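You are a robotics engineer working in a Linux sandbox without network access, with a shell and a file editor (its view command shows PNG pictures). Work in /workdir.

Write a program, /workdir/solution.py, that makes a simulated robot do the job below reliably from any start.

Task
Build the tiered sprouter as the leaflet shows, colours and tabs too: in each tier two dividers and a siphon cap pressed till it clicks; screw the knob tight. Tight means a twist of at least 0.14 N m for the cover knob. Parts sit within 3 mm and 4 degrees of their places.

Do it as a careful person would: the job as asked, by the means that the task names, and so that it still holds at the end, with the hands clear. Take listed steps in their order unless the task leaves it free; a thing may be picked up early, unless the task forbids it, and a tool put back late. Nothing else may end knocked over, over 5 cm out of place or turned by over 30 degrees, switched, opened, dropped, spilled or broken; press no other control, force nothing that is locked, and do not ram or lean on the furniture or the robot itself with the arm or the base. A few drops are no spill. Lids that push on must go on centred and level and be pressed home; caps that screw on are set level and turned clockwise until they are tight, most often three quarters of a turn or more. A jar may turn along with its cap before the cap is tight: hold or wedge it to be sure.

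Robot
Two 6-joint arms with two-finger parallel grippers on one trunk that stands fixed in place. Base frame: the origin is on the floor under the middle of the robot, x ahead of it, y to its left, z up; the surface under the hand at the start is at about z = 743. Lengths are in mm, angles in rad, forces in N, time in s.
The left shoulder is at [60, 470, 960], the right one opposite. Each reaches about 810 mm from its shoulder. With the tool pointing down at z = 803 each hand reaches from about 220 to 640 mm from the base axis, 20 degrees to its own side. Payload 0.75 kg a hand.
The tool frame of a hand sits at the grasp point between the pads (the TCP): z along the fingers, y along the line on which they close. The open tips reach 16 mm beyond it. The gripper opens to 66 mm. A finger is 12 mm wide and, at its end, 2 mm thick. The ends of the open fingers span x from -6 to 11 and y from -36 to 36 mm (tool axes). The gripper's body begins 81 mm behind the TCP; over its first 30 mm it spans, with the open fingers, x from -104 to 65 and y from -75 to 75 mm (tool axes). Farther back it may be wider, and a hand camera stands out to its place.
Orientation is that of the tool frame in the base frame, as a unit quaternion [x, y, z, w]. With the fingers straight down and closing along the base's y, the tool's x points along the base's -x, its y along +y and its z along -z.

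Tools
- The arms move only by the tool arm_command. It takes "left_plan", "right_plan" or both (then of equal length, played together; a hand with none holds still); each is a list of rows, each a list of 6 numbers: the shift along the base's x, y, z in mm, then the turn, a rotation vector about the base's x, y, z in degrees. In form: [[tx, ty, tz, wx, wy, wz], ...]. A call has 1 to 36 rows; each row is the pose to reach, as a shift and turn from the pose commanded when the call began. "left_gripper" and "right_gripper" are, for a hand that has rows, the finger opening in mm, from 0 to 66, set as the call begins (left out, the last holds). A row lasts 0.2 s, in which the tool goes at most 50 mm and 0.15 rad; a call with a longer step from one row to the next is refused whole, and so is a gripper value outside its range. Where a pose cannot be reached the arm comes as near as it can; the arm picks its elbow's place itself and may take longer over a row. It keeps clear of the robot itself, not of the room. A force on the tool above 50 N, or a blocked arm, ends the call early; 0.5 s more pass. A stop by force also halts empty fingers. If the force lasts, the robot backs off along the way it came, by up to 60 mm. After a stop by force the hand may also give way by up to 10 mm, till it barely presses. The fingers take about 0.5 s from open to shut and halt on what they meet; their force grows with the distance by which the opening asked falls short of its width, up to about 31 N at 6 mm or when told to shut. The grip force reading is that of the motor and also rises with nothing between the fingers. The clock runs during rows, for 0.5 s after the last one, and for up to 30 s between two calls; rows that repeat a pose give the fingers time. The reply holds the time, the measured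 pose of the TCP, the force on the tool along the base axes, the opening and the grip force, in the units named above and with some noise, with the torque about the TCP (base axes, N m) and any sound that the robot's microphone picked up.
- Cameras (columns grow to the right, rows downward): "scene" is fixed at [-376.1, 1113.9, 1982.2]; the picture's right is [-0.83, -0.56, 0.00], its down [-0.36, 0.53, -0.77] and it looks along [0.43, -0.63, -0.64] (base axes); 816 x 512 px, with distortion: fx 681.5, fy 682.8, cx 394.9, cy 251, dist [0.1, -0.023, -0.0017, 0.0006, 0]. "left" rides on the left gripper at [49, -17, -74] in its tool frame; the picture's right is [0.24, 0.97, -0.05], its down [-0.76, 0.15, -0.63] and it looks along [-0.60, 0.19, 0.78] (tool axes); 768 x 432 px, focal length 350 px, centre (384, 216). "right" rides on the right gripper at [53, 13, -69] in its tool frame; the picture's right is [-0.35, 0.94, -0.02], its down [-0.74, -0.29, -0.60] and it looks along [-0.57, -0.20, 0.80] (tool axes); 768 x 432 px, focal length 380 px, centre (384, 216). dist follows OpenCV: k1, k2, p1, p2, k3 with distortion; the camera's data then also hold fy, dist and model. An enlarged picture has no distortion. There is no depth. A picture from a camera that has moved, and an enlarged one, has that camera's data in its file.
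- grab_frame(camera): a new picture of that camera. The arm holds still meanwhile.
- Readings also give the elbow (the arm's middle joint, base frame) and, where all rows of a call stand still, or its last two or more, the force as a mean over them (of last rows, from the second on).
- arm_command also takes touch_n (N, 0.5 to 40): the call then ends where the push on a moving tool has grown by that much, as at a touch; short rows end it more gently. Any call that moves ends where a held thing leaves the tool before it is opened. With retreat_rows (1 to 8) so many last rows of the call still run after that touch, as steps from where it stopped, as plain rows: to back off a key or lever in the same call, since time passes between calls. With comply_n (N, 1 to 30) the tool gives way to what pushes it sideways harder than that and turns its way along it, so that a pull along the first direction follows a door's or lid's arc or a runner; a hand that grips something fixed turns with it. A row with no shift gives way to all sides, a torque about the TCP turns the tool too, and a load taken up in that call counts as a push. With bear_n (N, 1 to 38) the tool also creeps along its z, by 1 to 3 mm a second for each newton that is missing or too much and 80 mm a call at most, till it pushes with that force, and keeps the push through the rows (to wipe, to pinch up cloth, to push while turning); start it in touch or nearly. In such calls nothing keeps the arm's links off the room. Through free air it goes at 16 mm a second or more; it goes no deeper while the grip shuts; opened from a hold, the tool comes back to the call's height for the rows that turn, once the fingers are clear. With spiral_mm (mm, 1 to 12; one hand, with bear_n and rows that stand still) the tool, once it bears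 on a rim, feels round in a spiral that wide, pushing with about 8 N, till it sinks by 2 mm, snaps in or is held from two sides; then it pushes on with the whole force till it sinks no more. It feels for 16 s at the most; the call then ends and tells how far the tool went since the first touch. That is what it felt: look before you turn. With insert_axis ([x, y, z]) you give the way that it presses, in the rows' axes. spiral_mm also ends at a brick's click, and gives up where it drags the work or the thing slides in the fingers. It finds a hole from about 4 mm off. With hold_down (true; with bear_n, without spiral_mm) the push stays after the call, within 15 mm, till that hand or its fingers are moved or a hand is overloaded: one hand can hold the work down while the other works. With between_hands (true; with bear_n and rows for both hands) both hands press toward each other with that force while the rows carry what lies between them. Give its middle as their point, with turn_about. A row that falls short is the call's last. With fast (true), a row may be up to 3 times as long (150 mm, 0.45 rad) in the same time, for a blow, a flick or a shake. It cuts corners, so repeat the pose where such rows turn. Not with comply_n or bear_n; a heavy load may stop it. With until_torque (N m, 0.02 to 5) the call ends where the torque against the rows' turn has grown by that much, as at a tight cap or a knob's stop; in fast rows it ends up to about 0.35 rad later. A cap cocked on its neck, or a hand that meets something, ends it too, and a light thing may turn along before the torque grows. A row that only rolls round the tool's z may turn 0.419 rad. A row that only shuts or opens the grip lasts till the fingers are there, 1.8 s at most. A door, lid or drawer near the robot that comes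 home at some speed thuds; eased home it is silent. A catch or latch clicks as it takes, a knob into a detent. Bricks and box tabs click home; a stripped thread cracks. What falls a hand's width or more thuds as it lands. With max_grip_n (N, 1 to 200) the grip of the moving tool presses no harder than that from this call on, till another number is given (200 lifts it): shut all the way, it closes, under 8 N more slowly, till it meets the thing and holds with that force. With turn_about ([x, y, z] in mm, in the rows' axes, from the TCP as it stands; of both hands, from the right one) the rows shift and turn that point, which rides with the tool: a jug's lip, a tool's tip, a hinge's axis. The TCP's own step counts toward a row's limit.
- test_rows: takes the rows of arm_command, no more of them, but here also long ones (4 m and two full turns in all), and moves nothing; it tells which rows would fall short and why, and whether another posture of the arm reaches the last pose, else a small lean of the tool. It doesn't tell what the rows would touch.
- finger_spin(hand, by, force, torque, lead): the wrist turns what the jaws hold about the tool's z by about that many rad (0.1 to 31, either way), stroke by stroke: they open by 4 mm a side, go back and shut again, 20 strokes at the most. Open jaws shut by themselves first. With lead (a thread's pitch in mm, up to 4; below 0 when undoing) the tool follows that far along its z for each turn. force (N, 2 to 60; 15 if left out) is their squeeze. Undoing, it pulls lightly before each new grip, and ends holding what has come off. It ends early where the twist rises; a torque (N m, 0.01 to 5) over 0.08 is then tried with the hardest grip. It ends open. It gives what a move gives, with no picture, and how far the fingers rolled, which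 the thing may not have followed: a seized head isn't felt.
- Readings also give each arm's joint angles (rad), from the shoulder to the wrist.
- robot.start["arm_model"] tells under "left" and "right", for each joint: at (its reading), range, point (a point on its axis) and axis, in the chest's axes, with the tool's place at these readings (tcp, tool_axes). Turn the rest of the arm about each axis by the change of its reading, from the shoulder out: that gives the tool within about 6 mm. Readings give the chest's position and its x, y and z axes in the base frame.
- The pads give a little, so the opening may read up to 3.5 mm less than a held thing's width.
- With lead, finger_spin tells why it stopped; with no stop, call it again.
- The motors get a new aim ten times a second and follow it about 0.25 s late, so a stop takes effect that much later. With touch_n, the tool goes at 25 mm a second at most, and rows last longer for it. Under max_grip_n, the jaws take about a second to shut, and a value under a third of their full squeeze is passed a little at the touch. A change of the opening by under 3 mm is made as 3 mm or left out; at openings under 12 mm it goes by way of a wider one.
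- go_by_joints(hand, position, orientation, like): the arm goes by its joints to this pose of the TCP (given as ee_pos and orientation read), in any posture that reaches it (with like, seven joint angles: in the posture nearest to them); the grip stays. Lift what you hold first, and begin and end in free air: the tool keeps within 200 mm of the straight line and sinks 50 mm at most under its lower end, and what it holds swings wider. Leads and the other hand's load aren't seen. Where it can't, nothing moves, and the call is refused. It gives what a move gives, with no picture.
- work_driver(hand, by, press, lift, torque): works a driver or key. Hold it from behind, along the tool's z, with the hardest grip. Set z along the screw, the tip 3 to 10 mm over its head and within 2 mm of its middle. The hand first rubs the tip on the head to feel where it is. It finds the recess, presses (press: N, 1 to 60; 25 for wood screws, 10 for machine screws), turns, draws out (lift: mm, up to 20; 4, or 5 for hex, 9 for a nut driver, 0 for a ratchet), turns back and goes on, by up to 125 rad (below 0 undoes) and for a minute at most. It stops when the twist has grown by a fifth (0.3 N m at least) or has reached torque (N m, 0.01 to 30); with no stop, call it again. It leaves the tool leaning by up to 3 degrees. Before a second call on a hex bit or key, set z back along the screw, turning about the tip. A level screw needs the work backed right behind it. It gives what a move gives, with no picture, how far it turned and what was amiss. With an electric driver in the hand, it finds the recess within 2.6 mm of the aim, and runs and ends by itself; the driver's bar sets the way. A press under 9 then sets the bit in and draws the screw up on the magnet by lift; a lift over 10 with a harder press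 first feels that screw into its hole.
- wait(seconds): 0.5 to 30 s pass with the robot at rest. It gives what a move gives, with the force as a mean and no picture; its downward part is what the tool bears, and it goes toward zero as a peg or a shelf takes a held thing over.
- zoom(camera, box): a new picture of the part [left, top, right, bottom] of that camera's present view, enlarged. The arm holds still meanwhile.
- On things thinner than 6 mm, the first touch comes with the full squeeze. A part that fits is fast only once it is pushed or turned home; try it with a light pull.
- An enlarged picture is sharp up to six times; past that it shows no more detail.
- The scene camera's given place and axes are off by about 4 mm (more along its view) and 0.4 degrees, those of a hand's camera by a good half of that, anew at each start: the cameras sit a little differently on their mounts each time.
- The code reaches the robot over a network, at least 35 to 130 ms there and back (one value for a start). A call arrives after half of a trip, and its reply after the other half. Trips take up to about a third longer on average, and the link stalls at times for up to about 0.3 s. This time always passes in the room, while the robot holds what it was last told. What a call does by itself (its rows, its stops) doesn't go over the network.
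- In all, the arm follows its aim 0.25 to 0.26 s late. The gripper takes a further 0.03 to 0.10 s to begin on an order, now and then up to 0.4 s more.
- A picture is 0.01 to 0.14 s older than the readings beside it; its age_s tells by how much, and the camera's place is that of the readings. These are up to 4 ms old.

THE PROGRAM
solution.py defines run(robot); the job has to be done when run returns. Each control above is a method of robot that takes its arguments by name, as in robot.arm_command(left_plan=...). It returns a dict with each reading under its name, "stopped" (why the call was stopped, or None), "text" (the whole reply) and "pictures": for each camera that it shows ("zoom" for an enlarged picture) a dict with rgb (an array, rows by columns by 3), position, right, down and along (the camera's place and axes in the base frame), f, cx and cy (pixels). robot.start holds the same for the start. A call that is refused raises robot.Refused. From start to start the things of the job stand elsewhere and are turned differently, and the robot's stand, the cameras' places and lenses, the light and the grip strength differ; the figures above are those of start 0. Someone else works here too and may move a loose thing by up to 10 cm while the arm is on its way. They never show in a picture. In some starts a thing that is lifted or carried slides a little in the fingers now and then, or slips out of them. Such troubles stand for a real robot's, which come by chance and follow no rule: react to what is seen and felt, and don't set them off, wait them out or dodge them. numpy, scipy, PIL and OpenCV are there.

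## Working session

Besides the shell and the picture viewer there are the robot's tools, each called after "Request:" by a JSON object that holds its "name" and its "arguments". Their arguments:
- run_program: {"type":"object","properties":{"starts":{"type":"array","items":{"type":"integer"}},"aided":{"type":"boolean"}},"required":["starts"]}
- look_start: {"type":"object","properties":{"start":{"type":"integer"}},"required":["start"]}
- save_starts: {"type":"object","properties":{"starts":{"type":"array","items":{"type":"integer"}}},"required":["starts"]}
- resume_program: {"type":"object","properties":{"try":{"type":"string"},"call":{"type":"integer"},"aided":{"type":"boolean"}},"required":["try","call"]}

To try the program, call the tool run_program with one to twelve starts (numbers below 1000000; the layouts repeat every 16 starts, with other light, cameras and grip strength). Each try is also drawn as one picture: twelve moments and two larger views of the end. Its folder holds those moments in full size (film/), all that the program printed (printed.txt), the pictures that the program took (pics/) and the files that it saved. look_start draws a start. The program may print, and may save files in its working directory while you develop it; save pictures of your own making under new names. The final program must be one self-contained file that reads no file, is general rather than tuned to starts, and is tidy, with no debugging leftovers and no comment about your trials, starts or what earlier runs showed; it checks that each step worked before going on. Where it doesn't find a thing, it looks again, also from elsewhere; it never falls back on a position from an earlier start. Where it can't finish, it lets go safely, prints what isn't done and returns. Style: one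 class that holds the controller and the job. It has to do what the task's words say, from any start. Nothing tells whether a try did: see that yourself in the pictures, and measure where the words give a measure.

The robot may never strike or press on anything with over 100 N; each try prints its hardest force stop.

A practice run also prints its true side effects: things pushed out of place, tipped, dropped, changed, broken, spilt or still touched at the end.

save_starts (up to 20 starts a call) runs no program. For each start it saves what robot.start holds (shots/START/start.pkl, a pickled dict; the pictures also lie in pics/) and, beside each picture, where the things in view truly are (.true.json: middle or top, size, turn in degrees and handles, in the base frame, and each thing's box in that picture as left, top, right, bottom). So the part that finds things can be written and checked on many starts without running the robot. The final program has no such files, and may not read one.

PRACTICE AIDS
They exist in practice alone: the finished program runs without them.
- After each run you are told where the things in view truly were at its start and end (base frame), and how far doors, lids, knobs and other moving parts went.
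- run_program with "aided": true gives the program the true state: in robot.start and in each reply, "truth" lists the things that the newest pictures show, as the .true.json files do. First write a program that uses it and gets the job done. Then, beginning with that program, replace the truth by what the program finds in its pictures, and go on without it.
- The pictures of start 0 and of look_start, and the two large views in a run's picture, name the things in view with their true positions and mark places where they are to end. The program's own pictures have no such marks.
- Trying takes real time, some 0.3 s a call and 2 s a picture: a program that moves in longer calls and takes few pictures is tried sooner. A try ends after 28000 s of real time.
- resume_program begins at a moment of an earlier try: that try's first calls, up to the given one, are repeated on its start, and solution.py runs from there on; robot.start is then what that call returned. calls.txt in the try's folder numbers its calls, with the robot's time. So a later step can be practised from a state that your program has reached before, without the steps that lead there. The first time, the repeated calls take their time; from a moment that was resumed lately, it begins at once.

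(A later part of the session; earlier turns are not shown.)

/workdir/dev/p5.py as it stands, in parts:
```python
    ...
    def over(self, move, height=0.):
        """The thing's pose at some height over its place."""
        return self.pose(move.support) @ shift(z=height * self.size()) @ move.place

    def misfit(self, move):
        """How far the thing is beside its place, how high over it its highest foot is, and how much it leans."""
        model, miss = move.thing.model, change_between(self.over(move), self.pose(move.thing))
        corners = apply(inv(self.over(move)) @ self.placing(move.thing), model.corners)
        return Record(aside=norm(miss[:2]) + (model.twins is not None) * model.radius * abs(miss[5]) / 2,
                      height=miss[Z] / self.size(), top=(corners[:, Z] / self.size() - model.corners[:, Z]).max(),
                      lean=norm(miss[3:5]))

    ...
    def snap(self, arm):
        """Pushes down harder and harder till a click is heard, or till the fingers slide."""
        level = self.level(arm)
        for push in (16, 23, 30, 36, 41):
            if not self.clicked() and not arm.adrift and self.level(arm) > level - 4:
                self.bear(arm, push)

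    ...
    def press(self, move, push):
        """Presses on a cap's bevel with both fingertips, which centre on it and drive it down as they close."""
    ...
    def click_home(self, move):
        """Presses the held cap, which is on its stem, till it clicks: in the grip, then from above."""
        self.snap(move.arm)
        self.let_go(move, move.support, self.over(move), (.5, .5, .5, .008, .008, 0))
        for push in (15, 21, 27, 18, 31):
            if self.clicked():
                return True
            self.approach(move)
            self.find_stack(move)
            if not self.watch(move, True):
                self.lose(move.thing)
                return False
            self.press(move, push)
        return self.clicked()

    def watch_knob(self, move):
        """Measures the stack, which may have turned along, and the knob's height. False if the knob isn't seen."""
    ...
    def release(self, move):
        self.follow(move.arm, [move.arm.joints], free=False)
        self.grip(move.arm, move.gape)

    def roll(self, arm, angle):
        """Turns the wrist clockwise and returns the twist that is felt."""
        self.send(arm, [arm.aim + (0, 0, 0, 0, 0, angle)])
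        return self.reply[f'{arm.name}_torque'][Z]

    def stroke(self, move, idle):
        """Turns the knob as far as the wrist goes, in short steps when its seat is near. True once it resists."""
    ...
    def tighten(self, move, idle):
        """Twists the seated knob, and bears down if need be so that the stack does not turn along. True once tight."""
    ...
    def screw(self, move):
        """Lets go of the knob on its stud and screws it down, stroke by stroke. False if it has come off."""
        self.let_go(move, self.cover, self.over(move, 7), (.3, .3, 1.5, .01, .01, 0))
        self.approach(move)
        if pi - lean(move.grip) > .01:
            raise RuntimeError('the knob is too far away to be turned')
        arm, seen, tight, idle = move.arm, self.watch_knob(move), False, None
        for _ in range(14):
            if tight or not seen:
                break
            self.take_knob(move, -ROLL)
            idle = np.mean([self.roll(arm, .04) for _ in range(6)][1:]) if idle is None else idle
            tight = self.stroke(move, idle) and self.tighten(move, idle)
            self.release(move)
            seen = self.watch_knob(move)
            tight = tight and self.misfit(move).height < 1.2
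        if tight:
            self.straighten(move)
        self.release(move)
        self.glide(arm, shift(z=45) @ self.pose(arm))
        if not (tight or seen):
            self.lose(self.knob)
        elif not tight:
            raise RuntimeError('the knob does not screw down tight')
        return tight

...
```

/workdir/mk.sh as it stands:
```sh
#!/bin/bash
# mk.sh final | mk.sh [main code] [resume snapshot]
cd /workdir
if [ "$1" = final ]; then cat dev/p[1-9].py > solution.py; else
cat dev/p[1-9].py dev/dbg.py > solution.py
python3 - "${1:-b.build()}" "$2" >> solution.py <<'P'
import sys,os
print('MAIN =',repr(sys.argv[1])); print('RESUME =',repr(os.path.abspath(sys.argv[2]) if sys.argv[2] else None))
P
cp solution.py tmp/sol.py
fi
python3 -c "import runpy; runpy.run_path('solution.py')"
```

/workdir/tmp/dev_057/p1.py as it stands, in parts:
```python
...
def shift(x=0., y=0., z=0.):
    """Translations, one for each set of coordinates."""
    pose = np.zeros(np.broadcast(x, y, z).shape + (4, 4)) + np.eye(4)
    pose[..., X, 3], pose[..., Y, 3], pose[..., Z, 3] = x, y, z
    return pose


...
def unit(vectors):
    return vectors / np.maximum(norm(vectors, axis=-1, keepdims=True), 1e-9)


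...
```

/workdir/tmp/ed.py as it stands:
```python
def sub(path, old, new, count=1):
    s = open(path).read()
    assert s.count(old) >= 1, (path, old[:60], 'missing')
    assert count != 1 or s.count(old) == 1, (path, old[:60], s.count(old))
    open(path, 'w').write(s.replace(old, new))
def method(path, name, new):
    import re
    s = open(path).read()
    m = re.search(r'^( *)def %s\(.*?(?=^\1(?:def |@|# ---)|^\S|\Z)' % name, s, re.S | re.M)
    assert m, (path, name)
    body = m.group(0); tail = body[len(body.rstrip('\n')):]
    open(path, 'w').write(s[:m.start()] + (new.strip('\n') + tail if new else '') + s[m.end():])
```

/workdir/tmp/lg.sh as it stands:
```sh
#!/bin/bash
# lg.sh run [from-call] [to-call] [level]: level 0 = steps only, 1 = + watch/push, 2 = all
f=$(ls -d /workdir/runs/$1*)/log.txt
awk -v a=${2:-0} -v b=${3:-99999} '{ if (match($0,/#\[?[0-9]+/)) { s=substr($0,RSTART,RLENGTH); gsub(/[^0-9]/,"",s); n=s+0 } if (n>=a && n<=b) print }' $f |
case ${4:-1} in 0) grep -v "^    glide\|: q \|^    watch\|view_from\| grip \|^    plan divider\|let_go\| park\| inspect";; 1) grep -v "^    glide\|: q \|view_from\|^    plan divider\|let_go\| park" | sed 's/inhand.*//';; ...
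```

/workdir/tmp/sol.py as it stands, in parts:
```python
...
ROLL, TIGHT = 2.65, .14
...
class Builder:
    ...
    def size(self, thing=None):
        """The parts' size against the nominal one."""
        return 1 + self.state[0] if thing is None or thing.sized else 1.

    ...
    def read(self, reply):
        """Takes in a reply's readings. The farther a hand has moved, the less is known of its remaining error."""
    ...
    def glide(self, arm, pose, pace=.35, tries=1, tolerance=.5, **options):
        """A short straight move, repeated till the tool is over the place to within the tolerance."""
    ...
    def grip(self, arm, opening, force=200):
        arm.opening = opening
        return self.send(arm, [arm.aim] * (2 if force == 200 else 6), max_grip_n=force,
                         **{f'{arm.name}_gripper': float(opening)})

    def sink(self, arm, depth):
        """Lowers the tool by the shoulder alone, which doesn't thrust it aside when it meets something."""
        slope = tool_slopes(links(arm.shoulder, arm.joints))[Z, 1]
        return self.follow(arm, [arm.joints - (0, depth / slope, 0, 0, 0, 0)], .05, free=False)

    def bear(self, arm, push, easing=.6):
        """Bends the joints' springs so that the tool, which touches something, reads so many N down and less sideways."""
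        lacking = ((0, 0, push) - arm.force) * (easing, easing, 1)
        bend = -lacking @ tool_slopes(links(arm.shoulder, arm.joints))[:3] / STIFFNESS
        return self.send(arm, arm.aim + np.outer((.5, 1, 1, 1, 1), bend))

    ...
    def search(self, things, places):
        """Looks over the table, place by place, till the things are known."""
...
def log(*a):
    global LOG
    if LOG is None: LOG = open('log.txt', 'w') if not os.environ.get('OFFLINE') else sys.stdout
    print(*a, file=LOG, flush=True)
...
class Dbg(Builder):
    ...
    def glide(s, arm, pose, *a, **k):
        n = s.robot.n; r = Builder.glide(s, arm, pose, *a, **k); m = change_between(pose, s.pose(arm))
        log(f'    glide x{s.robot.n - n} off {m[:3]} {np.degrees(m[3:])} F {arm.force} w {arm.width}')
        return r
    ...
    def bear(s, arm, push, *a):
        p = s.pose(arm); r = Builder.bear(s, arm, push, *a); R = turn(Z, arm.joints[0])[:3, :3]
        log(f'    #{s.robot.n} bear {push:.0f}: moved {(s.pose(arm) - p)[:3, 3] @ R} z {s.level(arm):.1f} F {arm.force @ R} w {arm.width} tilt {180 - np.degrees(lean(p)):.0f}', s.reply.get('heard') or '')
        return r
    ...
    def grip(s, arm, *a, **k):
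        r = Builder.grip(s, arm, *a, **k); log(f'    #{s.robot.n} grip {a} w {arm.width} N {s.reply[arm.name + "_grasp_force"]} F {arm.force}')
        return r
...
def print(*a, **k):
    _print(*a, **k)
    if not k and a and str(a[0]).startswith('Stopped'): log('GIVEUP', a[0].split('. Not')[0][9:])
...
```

```bash
cd /workdir; cat > tmp/tw.py <<'E'
# twists (beyond idle, in 0.01 Nm) of the short strokes and of tighten
import re,glob,sys,numpy as np
for d in sorted(sum((glob.glob(f'runs/{a}*') for a in sys.argv[1:]),[])):
    try: L=open(d+'/log.txt').read(); T=open(d+'/texts.txt').read()
    except: continue
    ev=[(int(a),b,float(c)) for a,b,c in re.findall(r'#(\d+) t=\d+ cpu=\d+ (stroke|tighten) \. (?:np.float64\()?([-\d.]+)',L)]
    if not ev: continue
    calls={}
    for m in re.finditer(r"#(\d+) arm_command \{'(left|right)_plan': (\[\[.*?\]\])(.*?)\}\n(.*)",T):
        rows=np.array(eval(m[3])); tq=eval(re.search(m[2]+r'_torque: (\[.*?\])',m[5])[1])
        calls[int(m[1])]=(abs(rows[-1,5]),np.linalg.norm(rows[-1,:3]),tq[2],len(rows))
    out=''
    for (n,k,idle),nx in zip(ev,[e[0] for e in ev[1:]]+[ev[-1][0]+20]):
        s=''
        for i in range(n+1,nx+1):
            if i in calls and calls[i][1]<.05 and calls[i][0]>1:
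                a=calls[i][0]; v=round((calls[i][2]-idle)*100)
                s+= '' if a>20 else f' {v}' if a>2 else f'({v})'
        if s: out+=(' |' if k=='stroke' else ' T')+s
    print(d[5:8],d[14:],f'idle {idle}',out[-230:])
E
python3 tmp/tw.py 057 059 060 061
```

```text
057 134 idle 0.04  | -2 -2 1 4 1 2 -1 2 2 1 0 3 3 -5 1 -1 -1 -2 0 -2 -2 -3 -4 1 | 2 -2 2 1 0 -1 0 2 1 1 -1 -1 -1 -1 2 0 -2 -2 6(2)(-2) -3 -3 0 1 1 | -2 0 4 1 1 -1 -1 9(12)(15) T 20 20 19 26 28 25
057 135 idle 0.03 4 5 | 7(7)(3) T 6 1 -1 3 4 1 1 1 0 4 -3 1 1 0 5 | -2 2 5 -2 -1 2 4 6(3)(1) 1 3 3 3 2 -1 -1 1 -2 1 3 -1 2 1 4 1 | 3 2 1 6(3)(4) -1 2 2 1 2 3 4 1 3 -1 5 2 4 7(2)(2) 3 -1 3 1 1 6(1)(4) | 2 1 2 3 -2 1 -1 -1 4 3 1 16(16)(15) T 19 21 24
057 136 idle 0.04  | 1 -1 -1 2 4 -1 1 3 1 -3 5 2 -7 0 -1 0 0 4 1 1 1 2 -2 0 | 0 4 1 0 -2 -1 -2 3 7(5)(-1) -1 -1 -2 -2 -1 -2 -2 3 0 0 -1 3 1 -2 -3 | -4 -2 0 2 -2 2 3 2 -1 2 2 4 2 -4 -1 -3 -2 -2 2 3 1 1 4 22(18)(20) | 23(24)(21) T 23 24 27
057 137 idle 0.07  | -1 -2 0 -5 -2 0 -5 -10 -2 0 -3 -2 -2 -2 1 -4 -4 -4 -5 -7 -5 1 -5 -2 | -1 -4 -4 -3 -1 -4 -3 -4 -4 -3 -2 -3 -1 -5 -3 -6 -4 -1 -2 -4 -3 -5 0 -4 | -2 -2 -5 -5 -6 4 11(13)(12) T 16 11 16 10 14 17 17 22 23
057 138 idle 0.06  | -4 -6 -1 -1 -2 -4 3 -1 -1 -2 -5 -3 -1 -5 0 -4 -3 -2 -4 0 -2 -3 -2 -4 | -1 -1 -1 0 -1 -4 0 -3 -2 -1 -3 -2 -3 -3 -4 -5 -1 -3 0 -2 -2 -1 -3 -1 | -4 1 -2 -3 -3 -3 -1 -3 -6 0 8(11)(13) T 12 14 17 22 23 17
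059 139 idle 0.03  | 1 4 -2 0 5 4 0 0 1 2 2 1 3 -2 1 1 3 4 2 0 -3 4 1 4 | -3 3 3 4 4 5 -2 3 1 -1 1 0 1 4 3 1 -1 3 1 6 2 0 6 1 | 1 -2 -1 0 1 4 -2 3 2 1 2 2 2 4 2 1 6 17(18)(18) T 22 27 28
059 140 idle 0.05 -3 -2 -4 -2 0 0 -1 0 5 0 -3 1 -2 0 -1 0 -6 1 1 -3 -3 | 0 -3 -2 -4 1 1 1 -3 -3 -2 -1 1 -4 0 -5 0 0 3 1 -4 1 -3 -1 -3 | -2 1 -2 2 0 -3 -1 -3 -2 0 0 1 0 -3 -3 -4 1 -2 -5 -3 -2 -1 12(13)(12) T 12 17 14 14 18 20 | 24(22)(28) T 30 42 43
059 141 idle 0.05  | 1 1 -4 2 3 -1 1 6 0 4 1 -3 5 1 -1 0 2 -1 1 1 2 -5 -1 3 | -3 0 -1 -3 -4 -1 2 3 1 1 1 -3 -1 0 -3 -1 -3 -2 2 -3 -2 -1 -2 -1 | 1 -3 0 1 -1 2 1 -1 -5 1 -3 -1 15(11)(11) T 13 10 13 22 16 16 22 23 22
059 142 idle 0.07  | -6 1 -1 -3 -4 -6 -5 -5 -5 -1 0 -4 -5 -1 -5 -2 -5 -3 0 -5 -4 -9 -2 -3 | -6 -3 -1 0 -3 -3 -5 -2 -5 -2 -5 0 -5 -6 -1 -2 -5 -2 -6 -3 -6 -2 -8 -5 | -6 -8 -4 -2 0 -7 -2 -5 1 13(11)(10) T 16 17 19 19 19 20 25 34 39
059 143 idle 0.06  | -2 -2 -1 -1 -1 -8 -2 -1 -2 -1 -5 -3 -4 -3 0 -4 1 -1 -2 -4 -5 -1 -2 -3 | -3 -2 -1 0 -3 -3 0 -4 -4 -2 -3 -8 -4 -3 -2 -2 -2 0 -2 -2 -1 -6 -3 -4 | 1 -1 -3 -1 -1 -2 2 -4 -2 -3 -3 -5 11(13)(16) T 15 20 22 25 23 22
059 144 idle 0.06  | -3 -2 -4 -1 2 -1 -1 -4 -2 -1 -2 -2 -2 -1 -2 -1 -1 -2 -2 0 -4 -3 -1 -6 | -5 -4 -5 -2 -7 0 0 0 -5 -2 -1 1 -4 1 -2 -1 -7 -1 -1 -3 -5 -2 -3 -3 | -2 -2 1 -2 0 -4 -1 -3 -5 0 -1 -2 -1 -1 -2 -5 7(12)(6) T 11 17 13 20 17 25 22 21 55
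059 145 idle 0.06  -1 -4 -5 -3 -4 -2 0 1 0 -3 -1 -1 1 1 -3 -4 -2 -3 -1 -1 -1 -3 -4 | -4 2 -3 0 0 -1 -1 0 -3 0 -6 -1 -4 -4 -3 1 -4 -5 -3 0 -2 -2 -2 -1 | -3 -2 -1 1 -1 -2 -2 -2 -3 1 -1 -2 -2 -1 -2 7(11)(8) T 12 14 21 6 10 12 16 19 24 4 18 16 19 34 41
059 146 idle 0.05  | 3 -1 -3 2 -3 1 2 1 0 -2 -1 -1 -4 -2 -2 2 3 2 -1 0 -1 0 4 -2 | 1 2 1 -3 -1 -3 4 -2 2 -2 -4 1 -3 -4 -3 -2 1 -2 2 -2 -3 -2 1 -1 | 2 3 3 1 0 -5 0 -4 -1 -3 2 20(20)(25) T 24 17 18 23 41 41
059 147 idle 0.06  | -4 -1 -3 -2 -1 -2 -2 1 1 0 -2 4 1 0 1 2 1 -4 -1 1 1 3 -2 -1 | -5 0 0 -3 -1 1 -1 -2 -3 -3 0 -1 -1 0 1 3 -2 1 -2 -4 1 -1 -2 0 | 0 -5 0 -1 -2 0 0 -1 -1 1 -4 -3 -6 8(11)(12) T 14 12 17 22 23 24
059 148 idle 0.05  |(1)(-1) | -3 -6 -1 -2 -5 -2 2 -1 -7 0 2 -3 -5 0 -4 -5 3 0 -4 -2 -2 -1 -2 -4 | -2 -3 2 1 3 2 1 -5 -2 -2 0 0 -1 2 4 1 -5 2 1 2 -2 0 1 -3 | -4 1 0 -2 0 -2 -1 -3 1 10(14)(10) T 16 20 24 21 25 23
059 149 idle 0.05  | 2 -3 -2 0 2 -1 1 0 -5 -1 3 3 3 0 2 6(0)(-1) 2 -4 -1 -5 3 -5 0 0 | 0 2 -2 2 0 1 1 0 1 -3 2 0 -2 -3 -1 3 -3 -3 1 0 -1 -4 -1 0 | -1 9(11)(17) T 19 14 11 6 9 16 16 22 21 22 21 20
059 150 idle 0.06  | 0 -1 -3 -5 1 4 -2 -3 -1 -3 -2 -3 1 -3 -1 -7 0 -3 -2 -4 -2 1 -2 -3 | -1 -1 -1 1 -3 -1 0 -1 -3 -2 -1 -4 -2 0 -4 -1 -6 -5 0 -1 -2 -2 -1 -2 | -4 2 3 -3 -4 -1 -1 5 21(18)(19) T 21 19 21 43 42 34
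060 151 idle 0.03  | 1 1 1 1 0 2 3 2 -3 3 1 -3 2 3 5 1 3 0 -2 5 -1 -1 3 4 | 3 2 2 3 0 2 2 5 2 2 5 2 0 1 3 2 2 1 5 0 2 3 -1 1 | 3 0 3 1 3 1 2 10(15)(14) T 15 21 20 21 27 26
060 152 idle 0.05  -2 -2 2 2 2 2 2 3 0 2 -2 -2 -1 -6 1 -2 1 -2 -2 2 -4 -5 0 | 4 0 -3 -1 3 0 -1 -2 -5 1 -1 -1 -1 3 1 -4 6 1 1 1 -4 2 3 -1 | 3 -1 1 7(4)(-2) -3 -3 0 -5 -2 -5 0 -1 -4 0 -3 -2 0 -1 -1 -3 -3 0 4 13(14)(15) | 10(11)(13) T 12 15 7 21 21 24
060 153 idle 0.04  | 3 -2 1 1 -2 2 2 4 -1 1 3 1 2 1 0 -2 2 -1 0 0 -2 2 3 0 | 0 -1 1 2 1 0 1 0 2 -2 -2 0 4 2 -2 1 4 3 -3 3 0 1 -4 -3 | 1 2 0 -1 0 4 17(14)(16) T 19 21 17 23 23 22
060 154 idle 0.06  | 1 -1 -5 3 -2 0 0 -1 -4 -2 -4 2 -4 0 -3 -6 1 0 3 -2 3 -6 -2 -3 | -1 0 -6 -1 -3 -4 -7 -2 -1 -2 -1 0 -3 1 1 -4 0 -2 -5 1 0 0 -5 -1 | -1 -6 2 -5 -3 0 0 -5 1 -1 2 13(19)(24) T 20 21 41
060 155 idle 0.06  -3 -4 -2 -3 -2 -4 -4 -7 -2 -3 0 0 0 0 1 -1 2 -4 -3 -4 -4 -1 -5 -1 | -1 -1 -4 -5 -3 -6 -2 -7 2 -6 -2 -3 -3 -5 1 -1 -4 -5 -4 -1 -5 1 -1 -2 | -5 2 -2 2 -1 -2 3 -2 -2 -2 -1 2 1 -3 -1 2 -2 10(6)(7) T 10 8 13 13 14 17 16 17 18 18 28 25
060 156 idle 0.05  | -1 0 -2 1 -1 -1 -3 0 1 -1 0 -1 -5 1 1 0 1 -2 -2 -6 -2 0 -5 -2 | 0 3 0 2 -5 2 3 1 1 -2 4 -2 2 -1 3 3 1 -3 -6 -1 -3 0 -1 -2 | -4 1 -4 1 -3 -2 -2 0 -6 -3 0 -1 1 -3 0 1 2 -1 -1 -1 -4 2 10(8)(15) T 12 13 12 16 24 23
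060 157 idle 0.03  | 0 1 1 -1 1 3 3 -2 -1 4 4 1 4 1 2 4 3 0 5 2 3 1 4 0 | -2 0 3 -2 -4 1 6 0 -1 0 3 -3 -1 2 6 2 2 -1 4 -1 3 -1 0 3 | 1 4 -2 -3 -1 4 4 -1 1 -1 -2 7(10)(8) T 12 11 18 18 20 17 23 27 25
060 158 idle 0.06  | -3 -5 0 1 1 -2 -3 -3 0 1 1 0 -3 -3 3 1 -3 2 -1 2 -2 -2 0 -3 | 0 -2 -1 -1 0 -2 -2 0 0 0 -3 1 -3 -4 -2 -6 -1 -2 -2 -5 -5 -3 -2 1 | -4 3 -1 -6 -3 -2 -4 0 -5 6 6 9(6)(5) T 5 6 7 20 23 19 17 20 23 26 27 23
060 159 idle 0.06 1 -3 -2 -2 -4 3 0 3 0 | -1 -6 -5 -4 0 0 -3 -1 -2 -2 4 2 -3 -4 -2 2 -2 -1 -4 -4 -1 1 0 -1 | 0 -3 -5 -3 1 -2 2 -3 2 0 2 -1 0 0 3 -3 -1 -5 -2 1 -1 -2 -3 -6 | -3 1 -1 1 -3 -5 -2 -5 0 -2 0 -4 5 7(6)(5) T 9 6 10 15 15 13 19 17 16 6 4 -3
060 160 idle 0.05  | 0 -2 1 -3 0 -1 1 0 1 -1 -1 0 1 0 3 -1 -2 -3 -1 0 -1 0 -1 1 | 0 -3 -4 0 -1 0 -3 1 -3 -3 1 -4 0 3 -2 -4 0 -3 -1 -5 -3 -2 4 -3 | 2 2 2 1 1 1 1 0 2 1 -2 1 1 -4 -2 -1 5 17(19)(23) T 20 26 25
060 161 idle 0.04  | 3 0 -1 -2 -2 1 1 -2 -2 -1 0 -1 0 4 -2 3 -1 2 1 1 1 0 1 5 | 2 -3 -6 -1 1 1 1 2 0 -3 0 -4 0 1 -3 -2 4 4 -2 0 3 1 0 2 | -1 2 2 -1 1 1 6(1)(1) 1 3 2 3 2 1 0 -3 13(14)(16) T 13 6 12 16 15 16 19 22 22
060 166 idle 0.05  | -1 -1 -1 1 2 -4 1 0 -4 -3 -3 -1 -1 -2 -2 -2 -2 -2 -2 3 1 -2 1 0 | 1 0 1 3 -2 0 2 -1 0 -2 -1 -2 -2 -1 0 -3 0 -2 -1 -6 -3 -4 -2 -2 | -1 -2 -1 2 -1 -1 0 6(7)(9) T 8 13 15 16 19 20 22 22 29
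061 162 idle 0.04  | 0 -1 -3 2 1 0 -1 -4 1 0 4 3 -1 4 1 0 1 5 2 3 1 1 0 2 | 1 1 3 3 0 1 1 3 1 0 -1 1 -1 4 2 -1 0 -1 4 4 7(-1)(0) 1 1 -2 | -3 4 -1 1 1 1 -1 2 1 0 11(13)(16) T 16 16 19 17 20 10 23 20 20 20 27 27
061 163 idle 0.06  | -1 -3 -2 2 2 -1 -2 -1 1 -2 -1 0 0 0 -4 -5 -2 -3 -2 -1 -2 2 -2 -4 | -3 -1 0 -3 -4 -3 -5 -3 -3 -4 -3 1 0 -2 -4 -1 -4 -2 -1 0 1 -7 -4 -1 | 1 1 -3 0 1 -1 -2 -3 -2 -1 -1 1 2 12(9)(13) T 12 14 16 20 22 25
061 164 idle 0.04  | 1 4 -1 -3 -3 4 3 0 1 2 2 2 1 1 -1 3 2 0 -2 -3 0 1 -6 1 | -1 -1 -1 3 -1 -3 1 1 -1 0 -1 -2 4 2 0 -2 0 2 -3 -2 2 3 0 0 | -1 0 2 1 -1 -1 0 -1 -6 13(12)(11) T 17 14 18 19 25 19 21 24 39
061 165 idle 0.05  | 2 0 -2 -1 -2 4 0 -3 2 -1 -1 2 -2 -5 -2 1 -3 -1 -1 1 -3 1 -1 0 | 2 0 0 -2 -1 -6 -2 -1 -2 0 4 1 3 2 -1 -3 4 1 2 -1 -2 2 0 0 | 2 6(14)(16) T 15 18 19 18 23 23
061 167 idle 0.04  | 0 2 1 0 -3 1 0 0 0 -1 0 2 1 -2 1 0 -3 6 4 6 2 0 0 1 | 0 0 -1 0 0 6 1 -2 1 3 0 2 4 -2 0 -2 -3 1 1 0 2 -1 3 0 | 0 -1 0 1 1 2 2 10(8)(14) T 16 13 18 21 24 24
061 168 idle 0.05  | -3 -3 -2 0 -1 1 1 -1 -4 0 -1 1 -1 0 -2 -4 -2 -2 -1 -1 -2 -3 -2 -1 | 2 3 1 -4 1 2 -4 -4 0 -1 -1 3 -4 -5 -2 -2 4 -4 -2 -2 2 1 10(7)(12) T 18 12 16 16 20 24
061 169 idle 0.05  | -1 3 -3 -2 0 -2 -2 -1 -1 1 -5 0 -3 0 1 1 -2 -4 2 2 -1 -4 3 -1 | -4 0 -1 0 0 -2 0 5 -3 1 -3 2 -2 2 1 -5 -2 3 2 2 -3 -1 0 -1 | 0 0 0 1 -3 6 14(14)(10) T 15 17 13 10 13 15 17 17 22 13 21 21 32 22 37
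061 170 idle 0.05  | -1 1 1 -1 -2 1 -1 -1 -1 1 -1 -1 2 1 4 -1 -2 0 0 -4 0 0 1 -5 | -3 1 -1 -1 4 1 -1 1 -3 1 2 0 2 -1 3 -1 -3 2 0 -3 2 -4 -1 -3 | 1 -7 0 -2 -2 1 -1 -1 -3 -1 8(10)(10) T 8 9 10 9 19 21 24 22 24
061 171 idle 0.04  | 0 3 1 -1 -2 2 -1 2 1 -1 1 2 1 5 2 3 -1 0 2 -1 1 -1 4 -1 | -1 2 0 2 -2 -2 0 3 2 4 1 1 -3 3 -1 -3 1 -2 1 1 4 -4 2 -2 | -4 -2 1 -1 -3 -4 -2 -1 -2 0 -2 1 -2 -3 4 -2 -3 8(12)(12) T 9 15 11 8 6 10 13 16 17 19 23 27
061 172 idle 0.03  | 3 3 1 1 0 2 1 1 -4 1 -1 2 6 3 0 2 4 -1 2 3 5 0 2 4 | 4 4 4 2 -1 0 1 3 4 4 4 -2 0 -2 2 2 1 1 5 2 6 3 1 -5 | 4 -2 1 1 0 -2 -2 1 -1 -2 4 4 -3 3 1 0 0 3 5 3 2 5 15(19)(17) T 12 24 17 23 28 27
061 173 idle 0.06 1 -3 -5 -1 2 -4 -4 -3 2 -2 1 -1 -5 0 -1 -1 -1 -3 0 2 -4 -6 | -1 -3 -1 0 -2 1 0 -3 -3 -3 1 -3 -1 -9 1 2 -1 -1 -4 0 -2 -1 1 -1 | 0 -4 -2 -3 -2 -4 -7 0 2 -5 0 2 9(3)(1) 3 8(4)(5) 10(8)(4) T 6 11 11 19 18 18 17 20 18 23 19 19 19 25 30
061 174 idle 0.06  | -2 1 2 -2 -3 -3 -3 -5 -4 -3 0 -4 0 -1 -4 0 0 -3 -4 -3 0 1 -3 -2 | 0 -3 -6 -5 0 0 0 1 1 2 -1 -2 -1 -1 -2 0 1 -2 -6 -4 -1 0 -2 -6 | 0 -2 -1 1 -7 -2 2 -4 -2 9(11)(10) T 13 11 14 8 12 19 19 17 19 12 12 15 26 24 50
```

```bash
cd /workdir; cat > tmp/e.py <<'E'
from ed import *
p='dev/p5.py'
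method(p,'press','''    def press(self, move, push, aside):
        """Presses on a cap's bevel with both fingertips, which centre on it and drive it down as they close.

        Returns the direction in which they have slid off it, if they have.
        """
        arm, pose = move.arm, shift(*aside) @ self.over(move, 10.5) @ move.grip
        self.glide(arm, shift(z=8) @ pose, tries=2, tolerance=1, opening=22 * self.size())
        self.glide(arm, pose, .1, tries=4)
        self.grip(arm, 13 * self.size())
        self.sink(arm, 5)
        self.bear(arm, 12)
        slide = (self.pose(arm) - pose)[:3, 3]
        slid_off = slide[Z] < -12
        if not slid_off:
            self.bear(arm, push)
            self.grip(arm, 9.5 * self.size())
            self.snap(arm)
            if arm.force[Z] > 14:
                self.bear(arm, 10)
            self.grip(arm, 14 * self.size())
        self.release(move)
        self.glide(arm, shift(z=35) @ pose)
        return slid_off * unit(slide[:2])
''')
sub(p,'''        for push in (15, 21, 27, 18, 31):
''','''        aside = np.zeros(2)
        for push in (15, 21, 27, 18, 31, 24):
''')
sub(p,'''            self.press(move, push)
''','''            aside -= 2 * self.press(move, push, aside)
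''')
method(p,'stroke','''    def stroke(self, move, idling):
        """Turns the knob as far as the wrist goes, in short steps when its seat is near. True once it resists.

        Adds to the list of the twists that were felt while it ran freely.
        """
        arm = move.arm
        step = 2 * ROLL / (3 if self.misfit(move).height > 2.8 else 24)
        self.sink(arm, 1.5)
        for _ in range(round((ROLL - arm.joints[5]) / step)):
            twist, idle = self.roll(arm, step), np.mean(idling)
            if twist > idle + .045 and np.mean([self.roll(arm, .02) for _ in range(3)]) > idle + .04:
                return True
            idling.append(twist)
        return False
''')
sub(p,'''        arm, seen, tight, idle = move.arm, self.watch_knob(move), False, None
''','''        arm, seen, tight, idling = move.arm, self.watch_knob(move), False, []
''')
sub(p,'''            idle = np.mean([self.roll(arm, .04) for _ in range(6)][1:]) if idle is None else idle
            tight = self.stroke(move, idle) and self.tighten(move, idle)
''','''            idling = idling or [self.roll(arm, .04) for _ in range(8)][1:]
            tight = self.stroke(move, idling) and self.tighten(move, np.mean(idling))
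''')
E
PYTHONPATH=tmp python3 tmp/e.py; grep -n "def unit" -A4 dev/p1.py; ls runs/061_start171/snap | grep -v "^[0-9]" | tr '\n' ' '; ls runs/061_start173/snap | grep -v "^[0-9]" | grep "screw\|seat" | tr '\n' ' '
```

```text
73:def unit(vectors):
74-    return vectors / np.maximum(norm(vectors, axis=-1, keepdims=True), 1e-9)
75-
76-
77-def ramp(value, zero, one):
add_0084.pkl add_0114.pkl add_0157.pkl add_0207.pkl add_0284.pkl add_0317.pkl add_0358.pkl add_0395.pkl add_0542.pkl add_0580.pkl add_0617.pkl add_0662.pkl add_0733.pkl add_0769.pkl end_0999.pkl place_base_0050.pkl restage_0213.pkl restage_0395.pkl restage_0662.pkl screw_0791.pkl seat_0092.pkl seat_0127.pkl seat_0170.pkl seat_0240.pkl seat_0296.pkl seat_0328.pkl seat_0368.pkl seat_0428.pkl seat_0556.pkl seat_0590.pkl seat_0627.pkl seat_0693.pkl seat_0744.pkl seat_0779.pkl stroke_0809.pkl stroke_0822.pkl stroke_0837.pkl stroke_0852.pkl stroke_0864.pkl stroke_0876.pkl stroke_0909.pkl stroke_0943.pkl survey_0004.pkl thread_0096.pkl thread_0131.pkl thread_0140.pkl thread_0174.pkl thread_0191.pkl thread_0244.pkl thread_0300.pkl thread_0332.pkl thread_0340.pkl thread_0372.pkl thread_0380.pkl thread_0432.pkl thread_0560.pkl thread_0594.pkl thread_0602.pkl thread_0631.pkl thread_0642.pkl thread_0697.pkl thread_0748.pkl thread_0783.pkl tighten_0964.pkl screw_0683.pkl seat_0102.pkl seat_0132.pkl seat_0171.pkl seat_0246.pkl seat_0284.pkl seat_0322.pkl seat_0364.pkl seat_0423.pkl seat_0459.pkl seat_0489.pkl seat_0525.pkl seat_0600.pkl seat_0626.pkl seat_0657.pkl 
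```

```bash
cd /workdir; sed -i 's/\[self.roll(arm, .04) for _ in range(8)\]\[1:\]/[self.roll(arm, .03) for _ in range(8)][2:]/' dev/p5.py; ./mk.sh "b.seat(*args); b.withdraw()" runs/061_start171/snap/seat_0428.pkl
```

```text
(no output)
```

Request:
{"name": "resume_program", "arguments": {"try": "061_start171", "call": 428, "aided": true}}

```text
start 171: the program ran to its end; ended at 728 s after 44 calls; force stops 0; side effects: none; picture: runs/062_start171/film.png
truly, at the start (base frame, mm): sprouter base middle [401.0, 53.0, 765.0], turned 72.0 degrees; green tier middle [484.0, 267.0, 773.0], turned -90.0 degrees; bed divider middle [334.0, -354.0, 764.0], turned 78.0 degrees; bed divider middle [357.0, -405.0, 764.0], turned -110.0 degrees; yellow tier middle [501.0, -263.0, 772.0], turned -81.0 degrees; bed divider middle [357.0, -438.0, 764.0], turned 89.0 degrees; bed divider middle [497.0, -372.0, 764.0], turned 103.0 degrees; orange tier middle [373.0, -263.0, 772.0], turned -83.0 degrees; bed divider middle [475.0, -417.0, 764.0], turned 108.0 degrees; bed divider middle [516.0, -433.0, 764.0], turned 96.0 degrees; sprouter cover middle [345.0, 266.0, 768.0], turned 89.0 degrees; siphon cap middle [609.0, 308.0, 753.0], turned -32.0 degrees; siphon cap middle [485.0, 447.0, 761.0], turned -102.0 degrees; siphon cap middle [353.0, 424.0, 761.0], turned -85.0 degrees; cover knob middle [292.0, 391.0, 763.0], turned 69.0 degrees; divider board middle [428.0, -309.0, 754.0], turned -91.0 degrees
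truly, at the end (base frame, mm): sprouter base middle [343.0, 42.0, 765.0], turned 151.0 degrees; green tier middle [335.0, 44.0, 799.0], turned 150.0 degrees; bed divider middle [334.0, -355.0, 764.0], turned 78.0 degrees; yellow tier middle [351.0, 36.0, 832.0], turned -29.0 degrees; bed divider middle [323.0, 52.0, 832.0], turned 151.0 degrees; orange tier middle [373.0, -263.0, 772.0], turned -83.0 degrees; bed divider middle [475.0, -417.0, 764.0], turned 108.0 degrees; bed divider middle [363.0, 29.0, 832.0], turned 151.0 degrees; sprouter cover middle [346.0, 266.0, 768.0], turned 89.0 degrees; siphon cap middle [609.0, 308.0, 753.0], turned -32.0 degrees; siphon cap middle [385.0, 17.0, 832.0], turned 143.0 degrees; siphon cap middle [301.0, 64.0, 799.0], turned -120.0 degrees; cover knob middle [293.0, 392.0, 763.0], turned 69.0 degrees; siphon board middle [412.0, 328.0, 749.0], turned -89.0 degrees; divider board middle [428.0, -310.0, 754.0], turned -90.0 degrees
```

```bash
cd /workdir; W=160 tmp/lg.sh 062_start171 440 542 1 | grep -v "stops so far" | head -50; ./mk.sh "b.screw(*args); b.withdraw()" runs/061_start173/snap/screw_0683.pkl
```

```text
    watch True off [ 0.  -0.3  8.3] [ 0.6  0.3 -0.2] 
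    #442 past 12 True: h 8.5 top 8.6 -> 8.8 off [ 0.2 -0.5] -> [ 0.2 -0.1]
    #444 bear 16: moved [ 0.  -0.6 -1.7] z 845.8 F [ 5.6  0.7 11.8] w 14.3 tilt 8 
    #445 bear 23: moved [-1.7 -0.6 -9.2] z 836.6 F [ 5.5  0.3 14.6] w 13.5 tilt 8 
    #447 grip ((29.405584556061292),) w 29.4 N 0.0 F [0.8 0.2 1.3]
#448 t=689 approach .
    watch True off [0.6 0.1 1.2] [-0.1 -0.  -0. ] 
#452 t=692 press . 15 [0.0, 0.0]
    #458 grip ((12.509192867888167),) w 12.5 N 0.0 F [-1.2  1.  -1.5]
    #460 bear 12: moved [-0.4 -0.3 -2.2] z 852.7 F [-5.2 -0.6 14.9] w 13.8 tilt 1 
    #461 bear 15: moved [-0.3 -0.2  0. ] z 852.7 F [-1.9  0.3 15.2] w 14.0 tilt 1 
    #462 grip ((9.141333249610584),) w 13.0 N 15.1 F [-3.2  3.4 15.3]
    #463 bear 16: moved [-0.2 -0.1 -0.1] z 852.8 F [-0.6  0.2 18.4] w 13.0 tilt 1 
    #464 bear 23: moved [-0.2 -0.2 -0.3] z 852.5 F [ 9.9  0.6 24.7] w 13.0 tilt 1 
  #465 arm_command: None heard: snap
    #465 bear 30: moved [ 0.3  0.  -0.6] z 851.9 F [ 6.6  0.9 32.8] w 12.5 tilt 1 snap
  #466 arm_command: stopped in row 4 (left hand): the held thing left the tool; the commanded pose is now the measured one 
    #466 bear 10: moved [3.7 1.1 3.5] z 855.3 F [-6.3 -0.7 -0.8] w 7.8 tilt 1 
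    #467 grip ((13.471438473110334),) w 13.8 N 0.1 F [-2.6  3.8 -0.2]
    #469 grip ((29.405584556061292),) w 29.9 N 0.1 F [ 6.  -8.8 -0.2]
#470 t=720 put_back left
#470 t=720 put_back right
END 472 728.2 cpu 2.34964841
```

Request:
{"name": "resume_program", "arguments": {"try": "061_start173", "call": 683, "aided": true}}

```text
start 173: the program ran to its end; ended at 1288 s after 199 calls; force stops 0; side effects: none; picture: runs/063_start173/film.png
truly, at the start (base frame, mm): sprouter base middle [445.0, -65.0, 759.0], turned -22.0 degrees; green tier middle [486.0, -264.0, 766.0], turned -79.0 degrees; bed divider middle [350.0, -395.0, 758.0], turned 86.0 degrees; bed divider middle [348.0, -425.0, 758.0], turned 93.0 degrees; yellow tier middle [520.0, 150.0, 767.0], turned 83.0 degrees; bed divider middle [313.0, -455.0, 758.0], turned 92.0 degrees; bed divider middle [464.0, -397.0, 758.0], turned 96.0 degrees; orange tier middle [353.0, -283.0, 766.0], turned 89.0 degrees; bed divider middle [489.0, -427.0, 758.0], turned 81.0 degrees; bed divider middle [451.0, -484.0, 758.0], turned 99.0 degrees; sprouter cover middle [364.0, 189.0, 762.0], turned 74.0 degrees; siphon cap middle [588.0, 313.0, 755.0], turned -179.0 degrees; siphon cap middle [553.0, 365.0, 755.0], turned 80.0 degrees; siphon cap middle [348.0, 381.0, 755.0], turned 63.0 degrees; cover knob middle [401.0, 392.0, 757.0], turned 21.0 degrees; divider board middle [411.0, -345.0, 748.0], turned -94.0 degrees
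truly, at the end (base frame, mm): sprouter base middle [335.0, -8.0, 759.0], turned -40.0 degrees; green tier middle [343.0, -14.0, 792.0], turned -41.0 degrees; yellow tier middle [329.0, -2.0, 825.0], turned 138.0 degrees; orange tier middle [342.0, -13.0, 857.0], turned -42.0 degrees; sprouter cover middle [336.0, -8.0, 885.0], turned -43.0 degrees; cover knob middle [336.0, -8.0, 900.0], turned 96.0 degrees; divider board middle [411.0, -345.0, 748.0], turned -94.0 degrees; siphon board middle [462.0, 226.0, 743.0], turned -98.0 degrees
```

```bash
cd /workdir; python3 tmp/tw.py 063; ./mk.sh final; wc solution.py; grep -n "truth\|open(\|pickle\|print(" solution.py; cp solution.py tmp/final_a.py
```

```text
  2101  13480 115933 solution.py
2093:            print('The sprouter is built and its knob is tight.')
2096:            print(f'Stopped: {trouble}. Not fitted: {", ".join(missing)}.')
Traceback (most recent call last):
  File "/workdir/tmp/tw.py", line 6, in <module>
    ev=[(int(a),b,float(c)) for a,b,c in re.findall(r'#(\d+) t=\d+ cpu=\d+ (stroke|tighten) \. (?:np.float64\()?([-\d.]+)',L)]
                  ~~~~~^^^
ValueError: could not convert string to float: '.'
```

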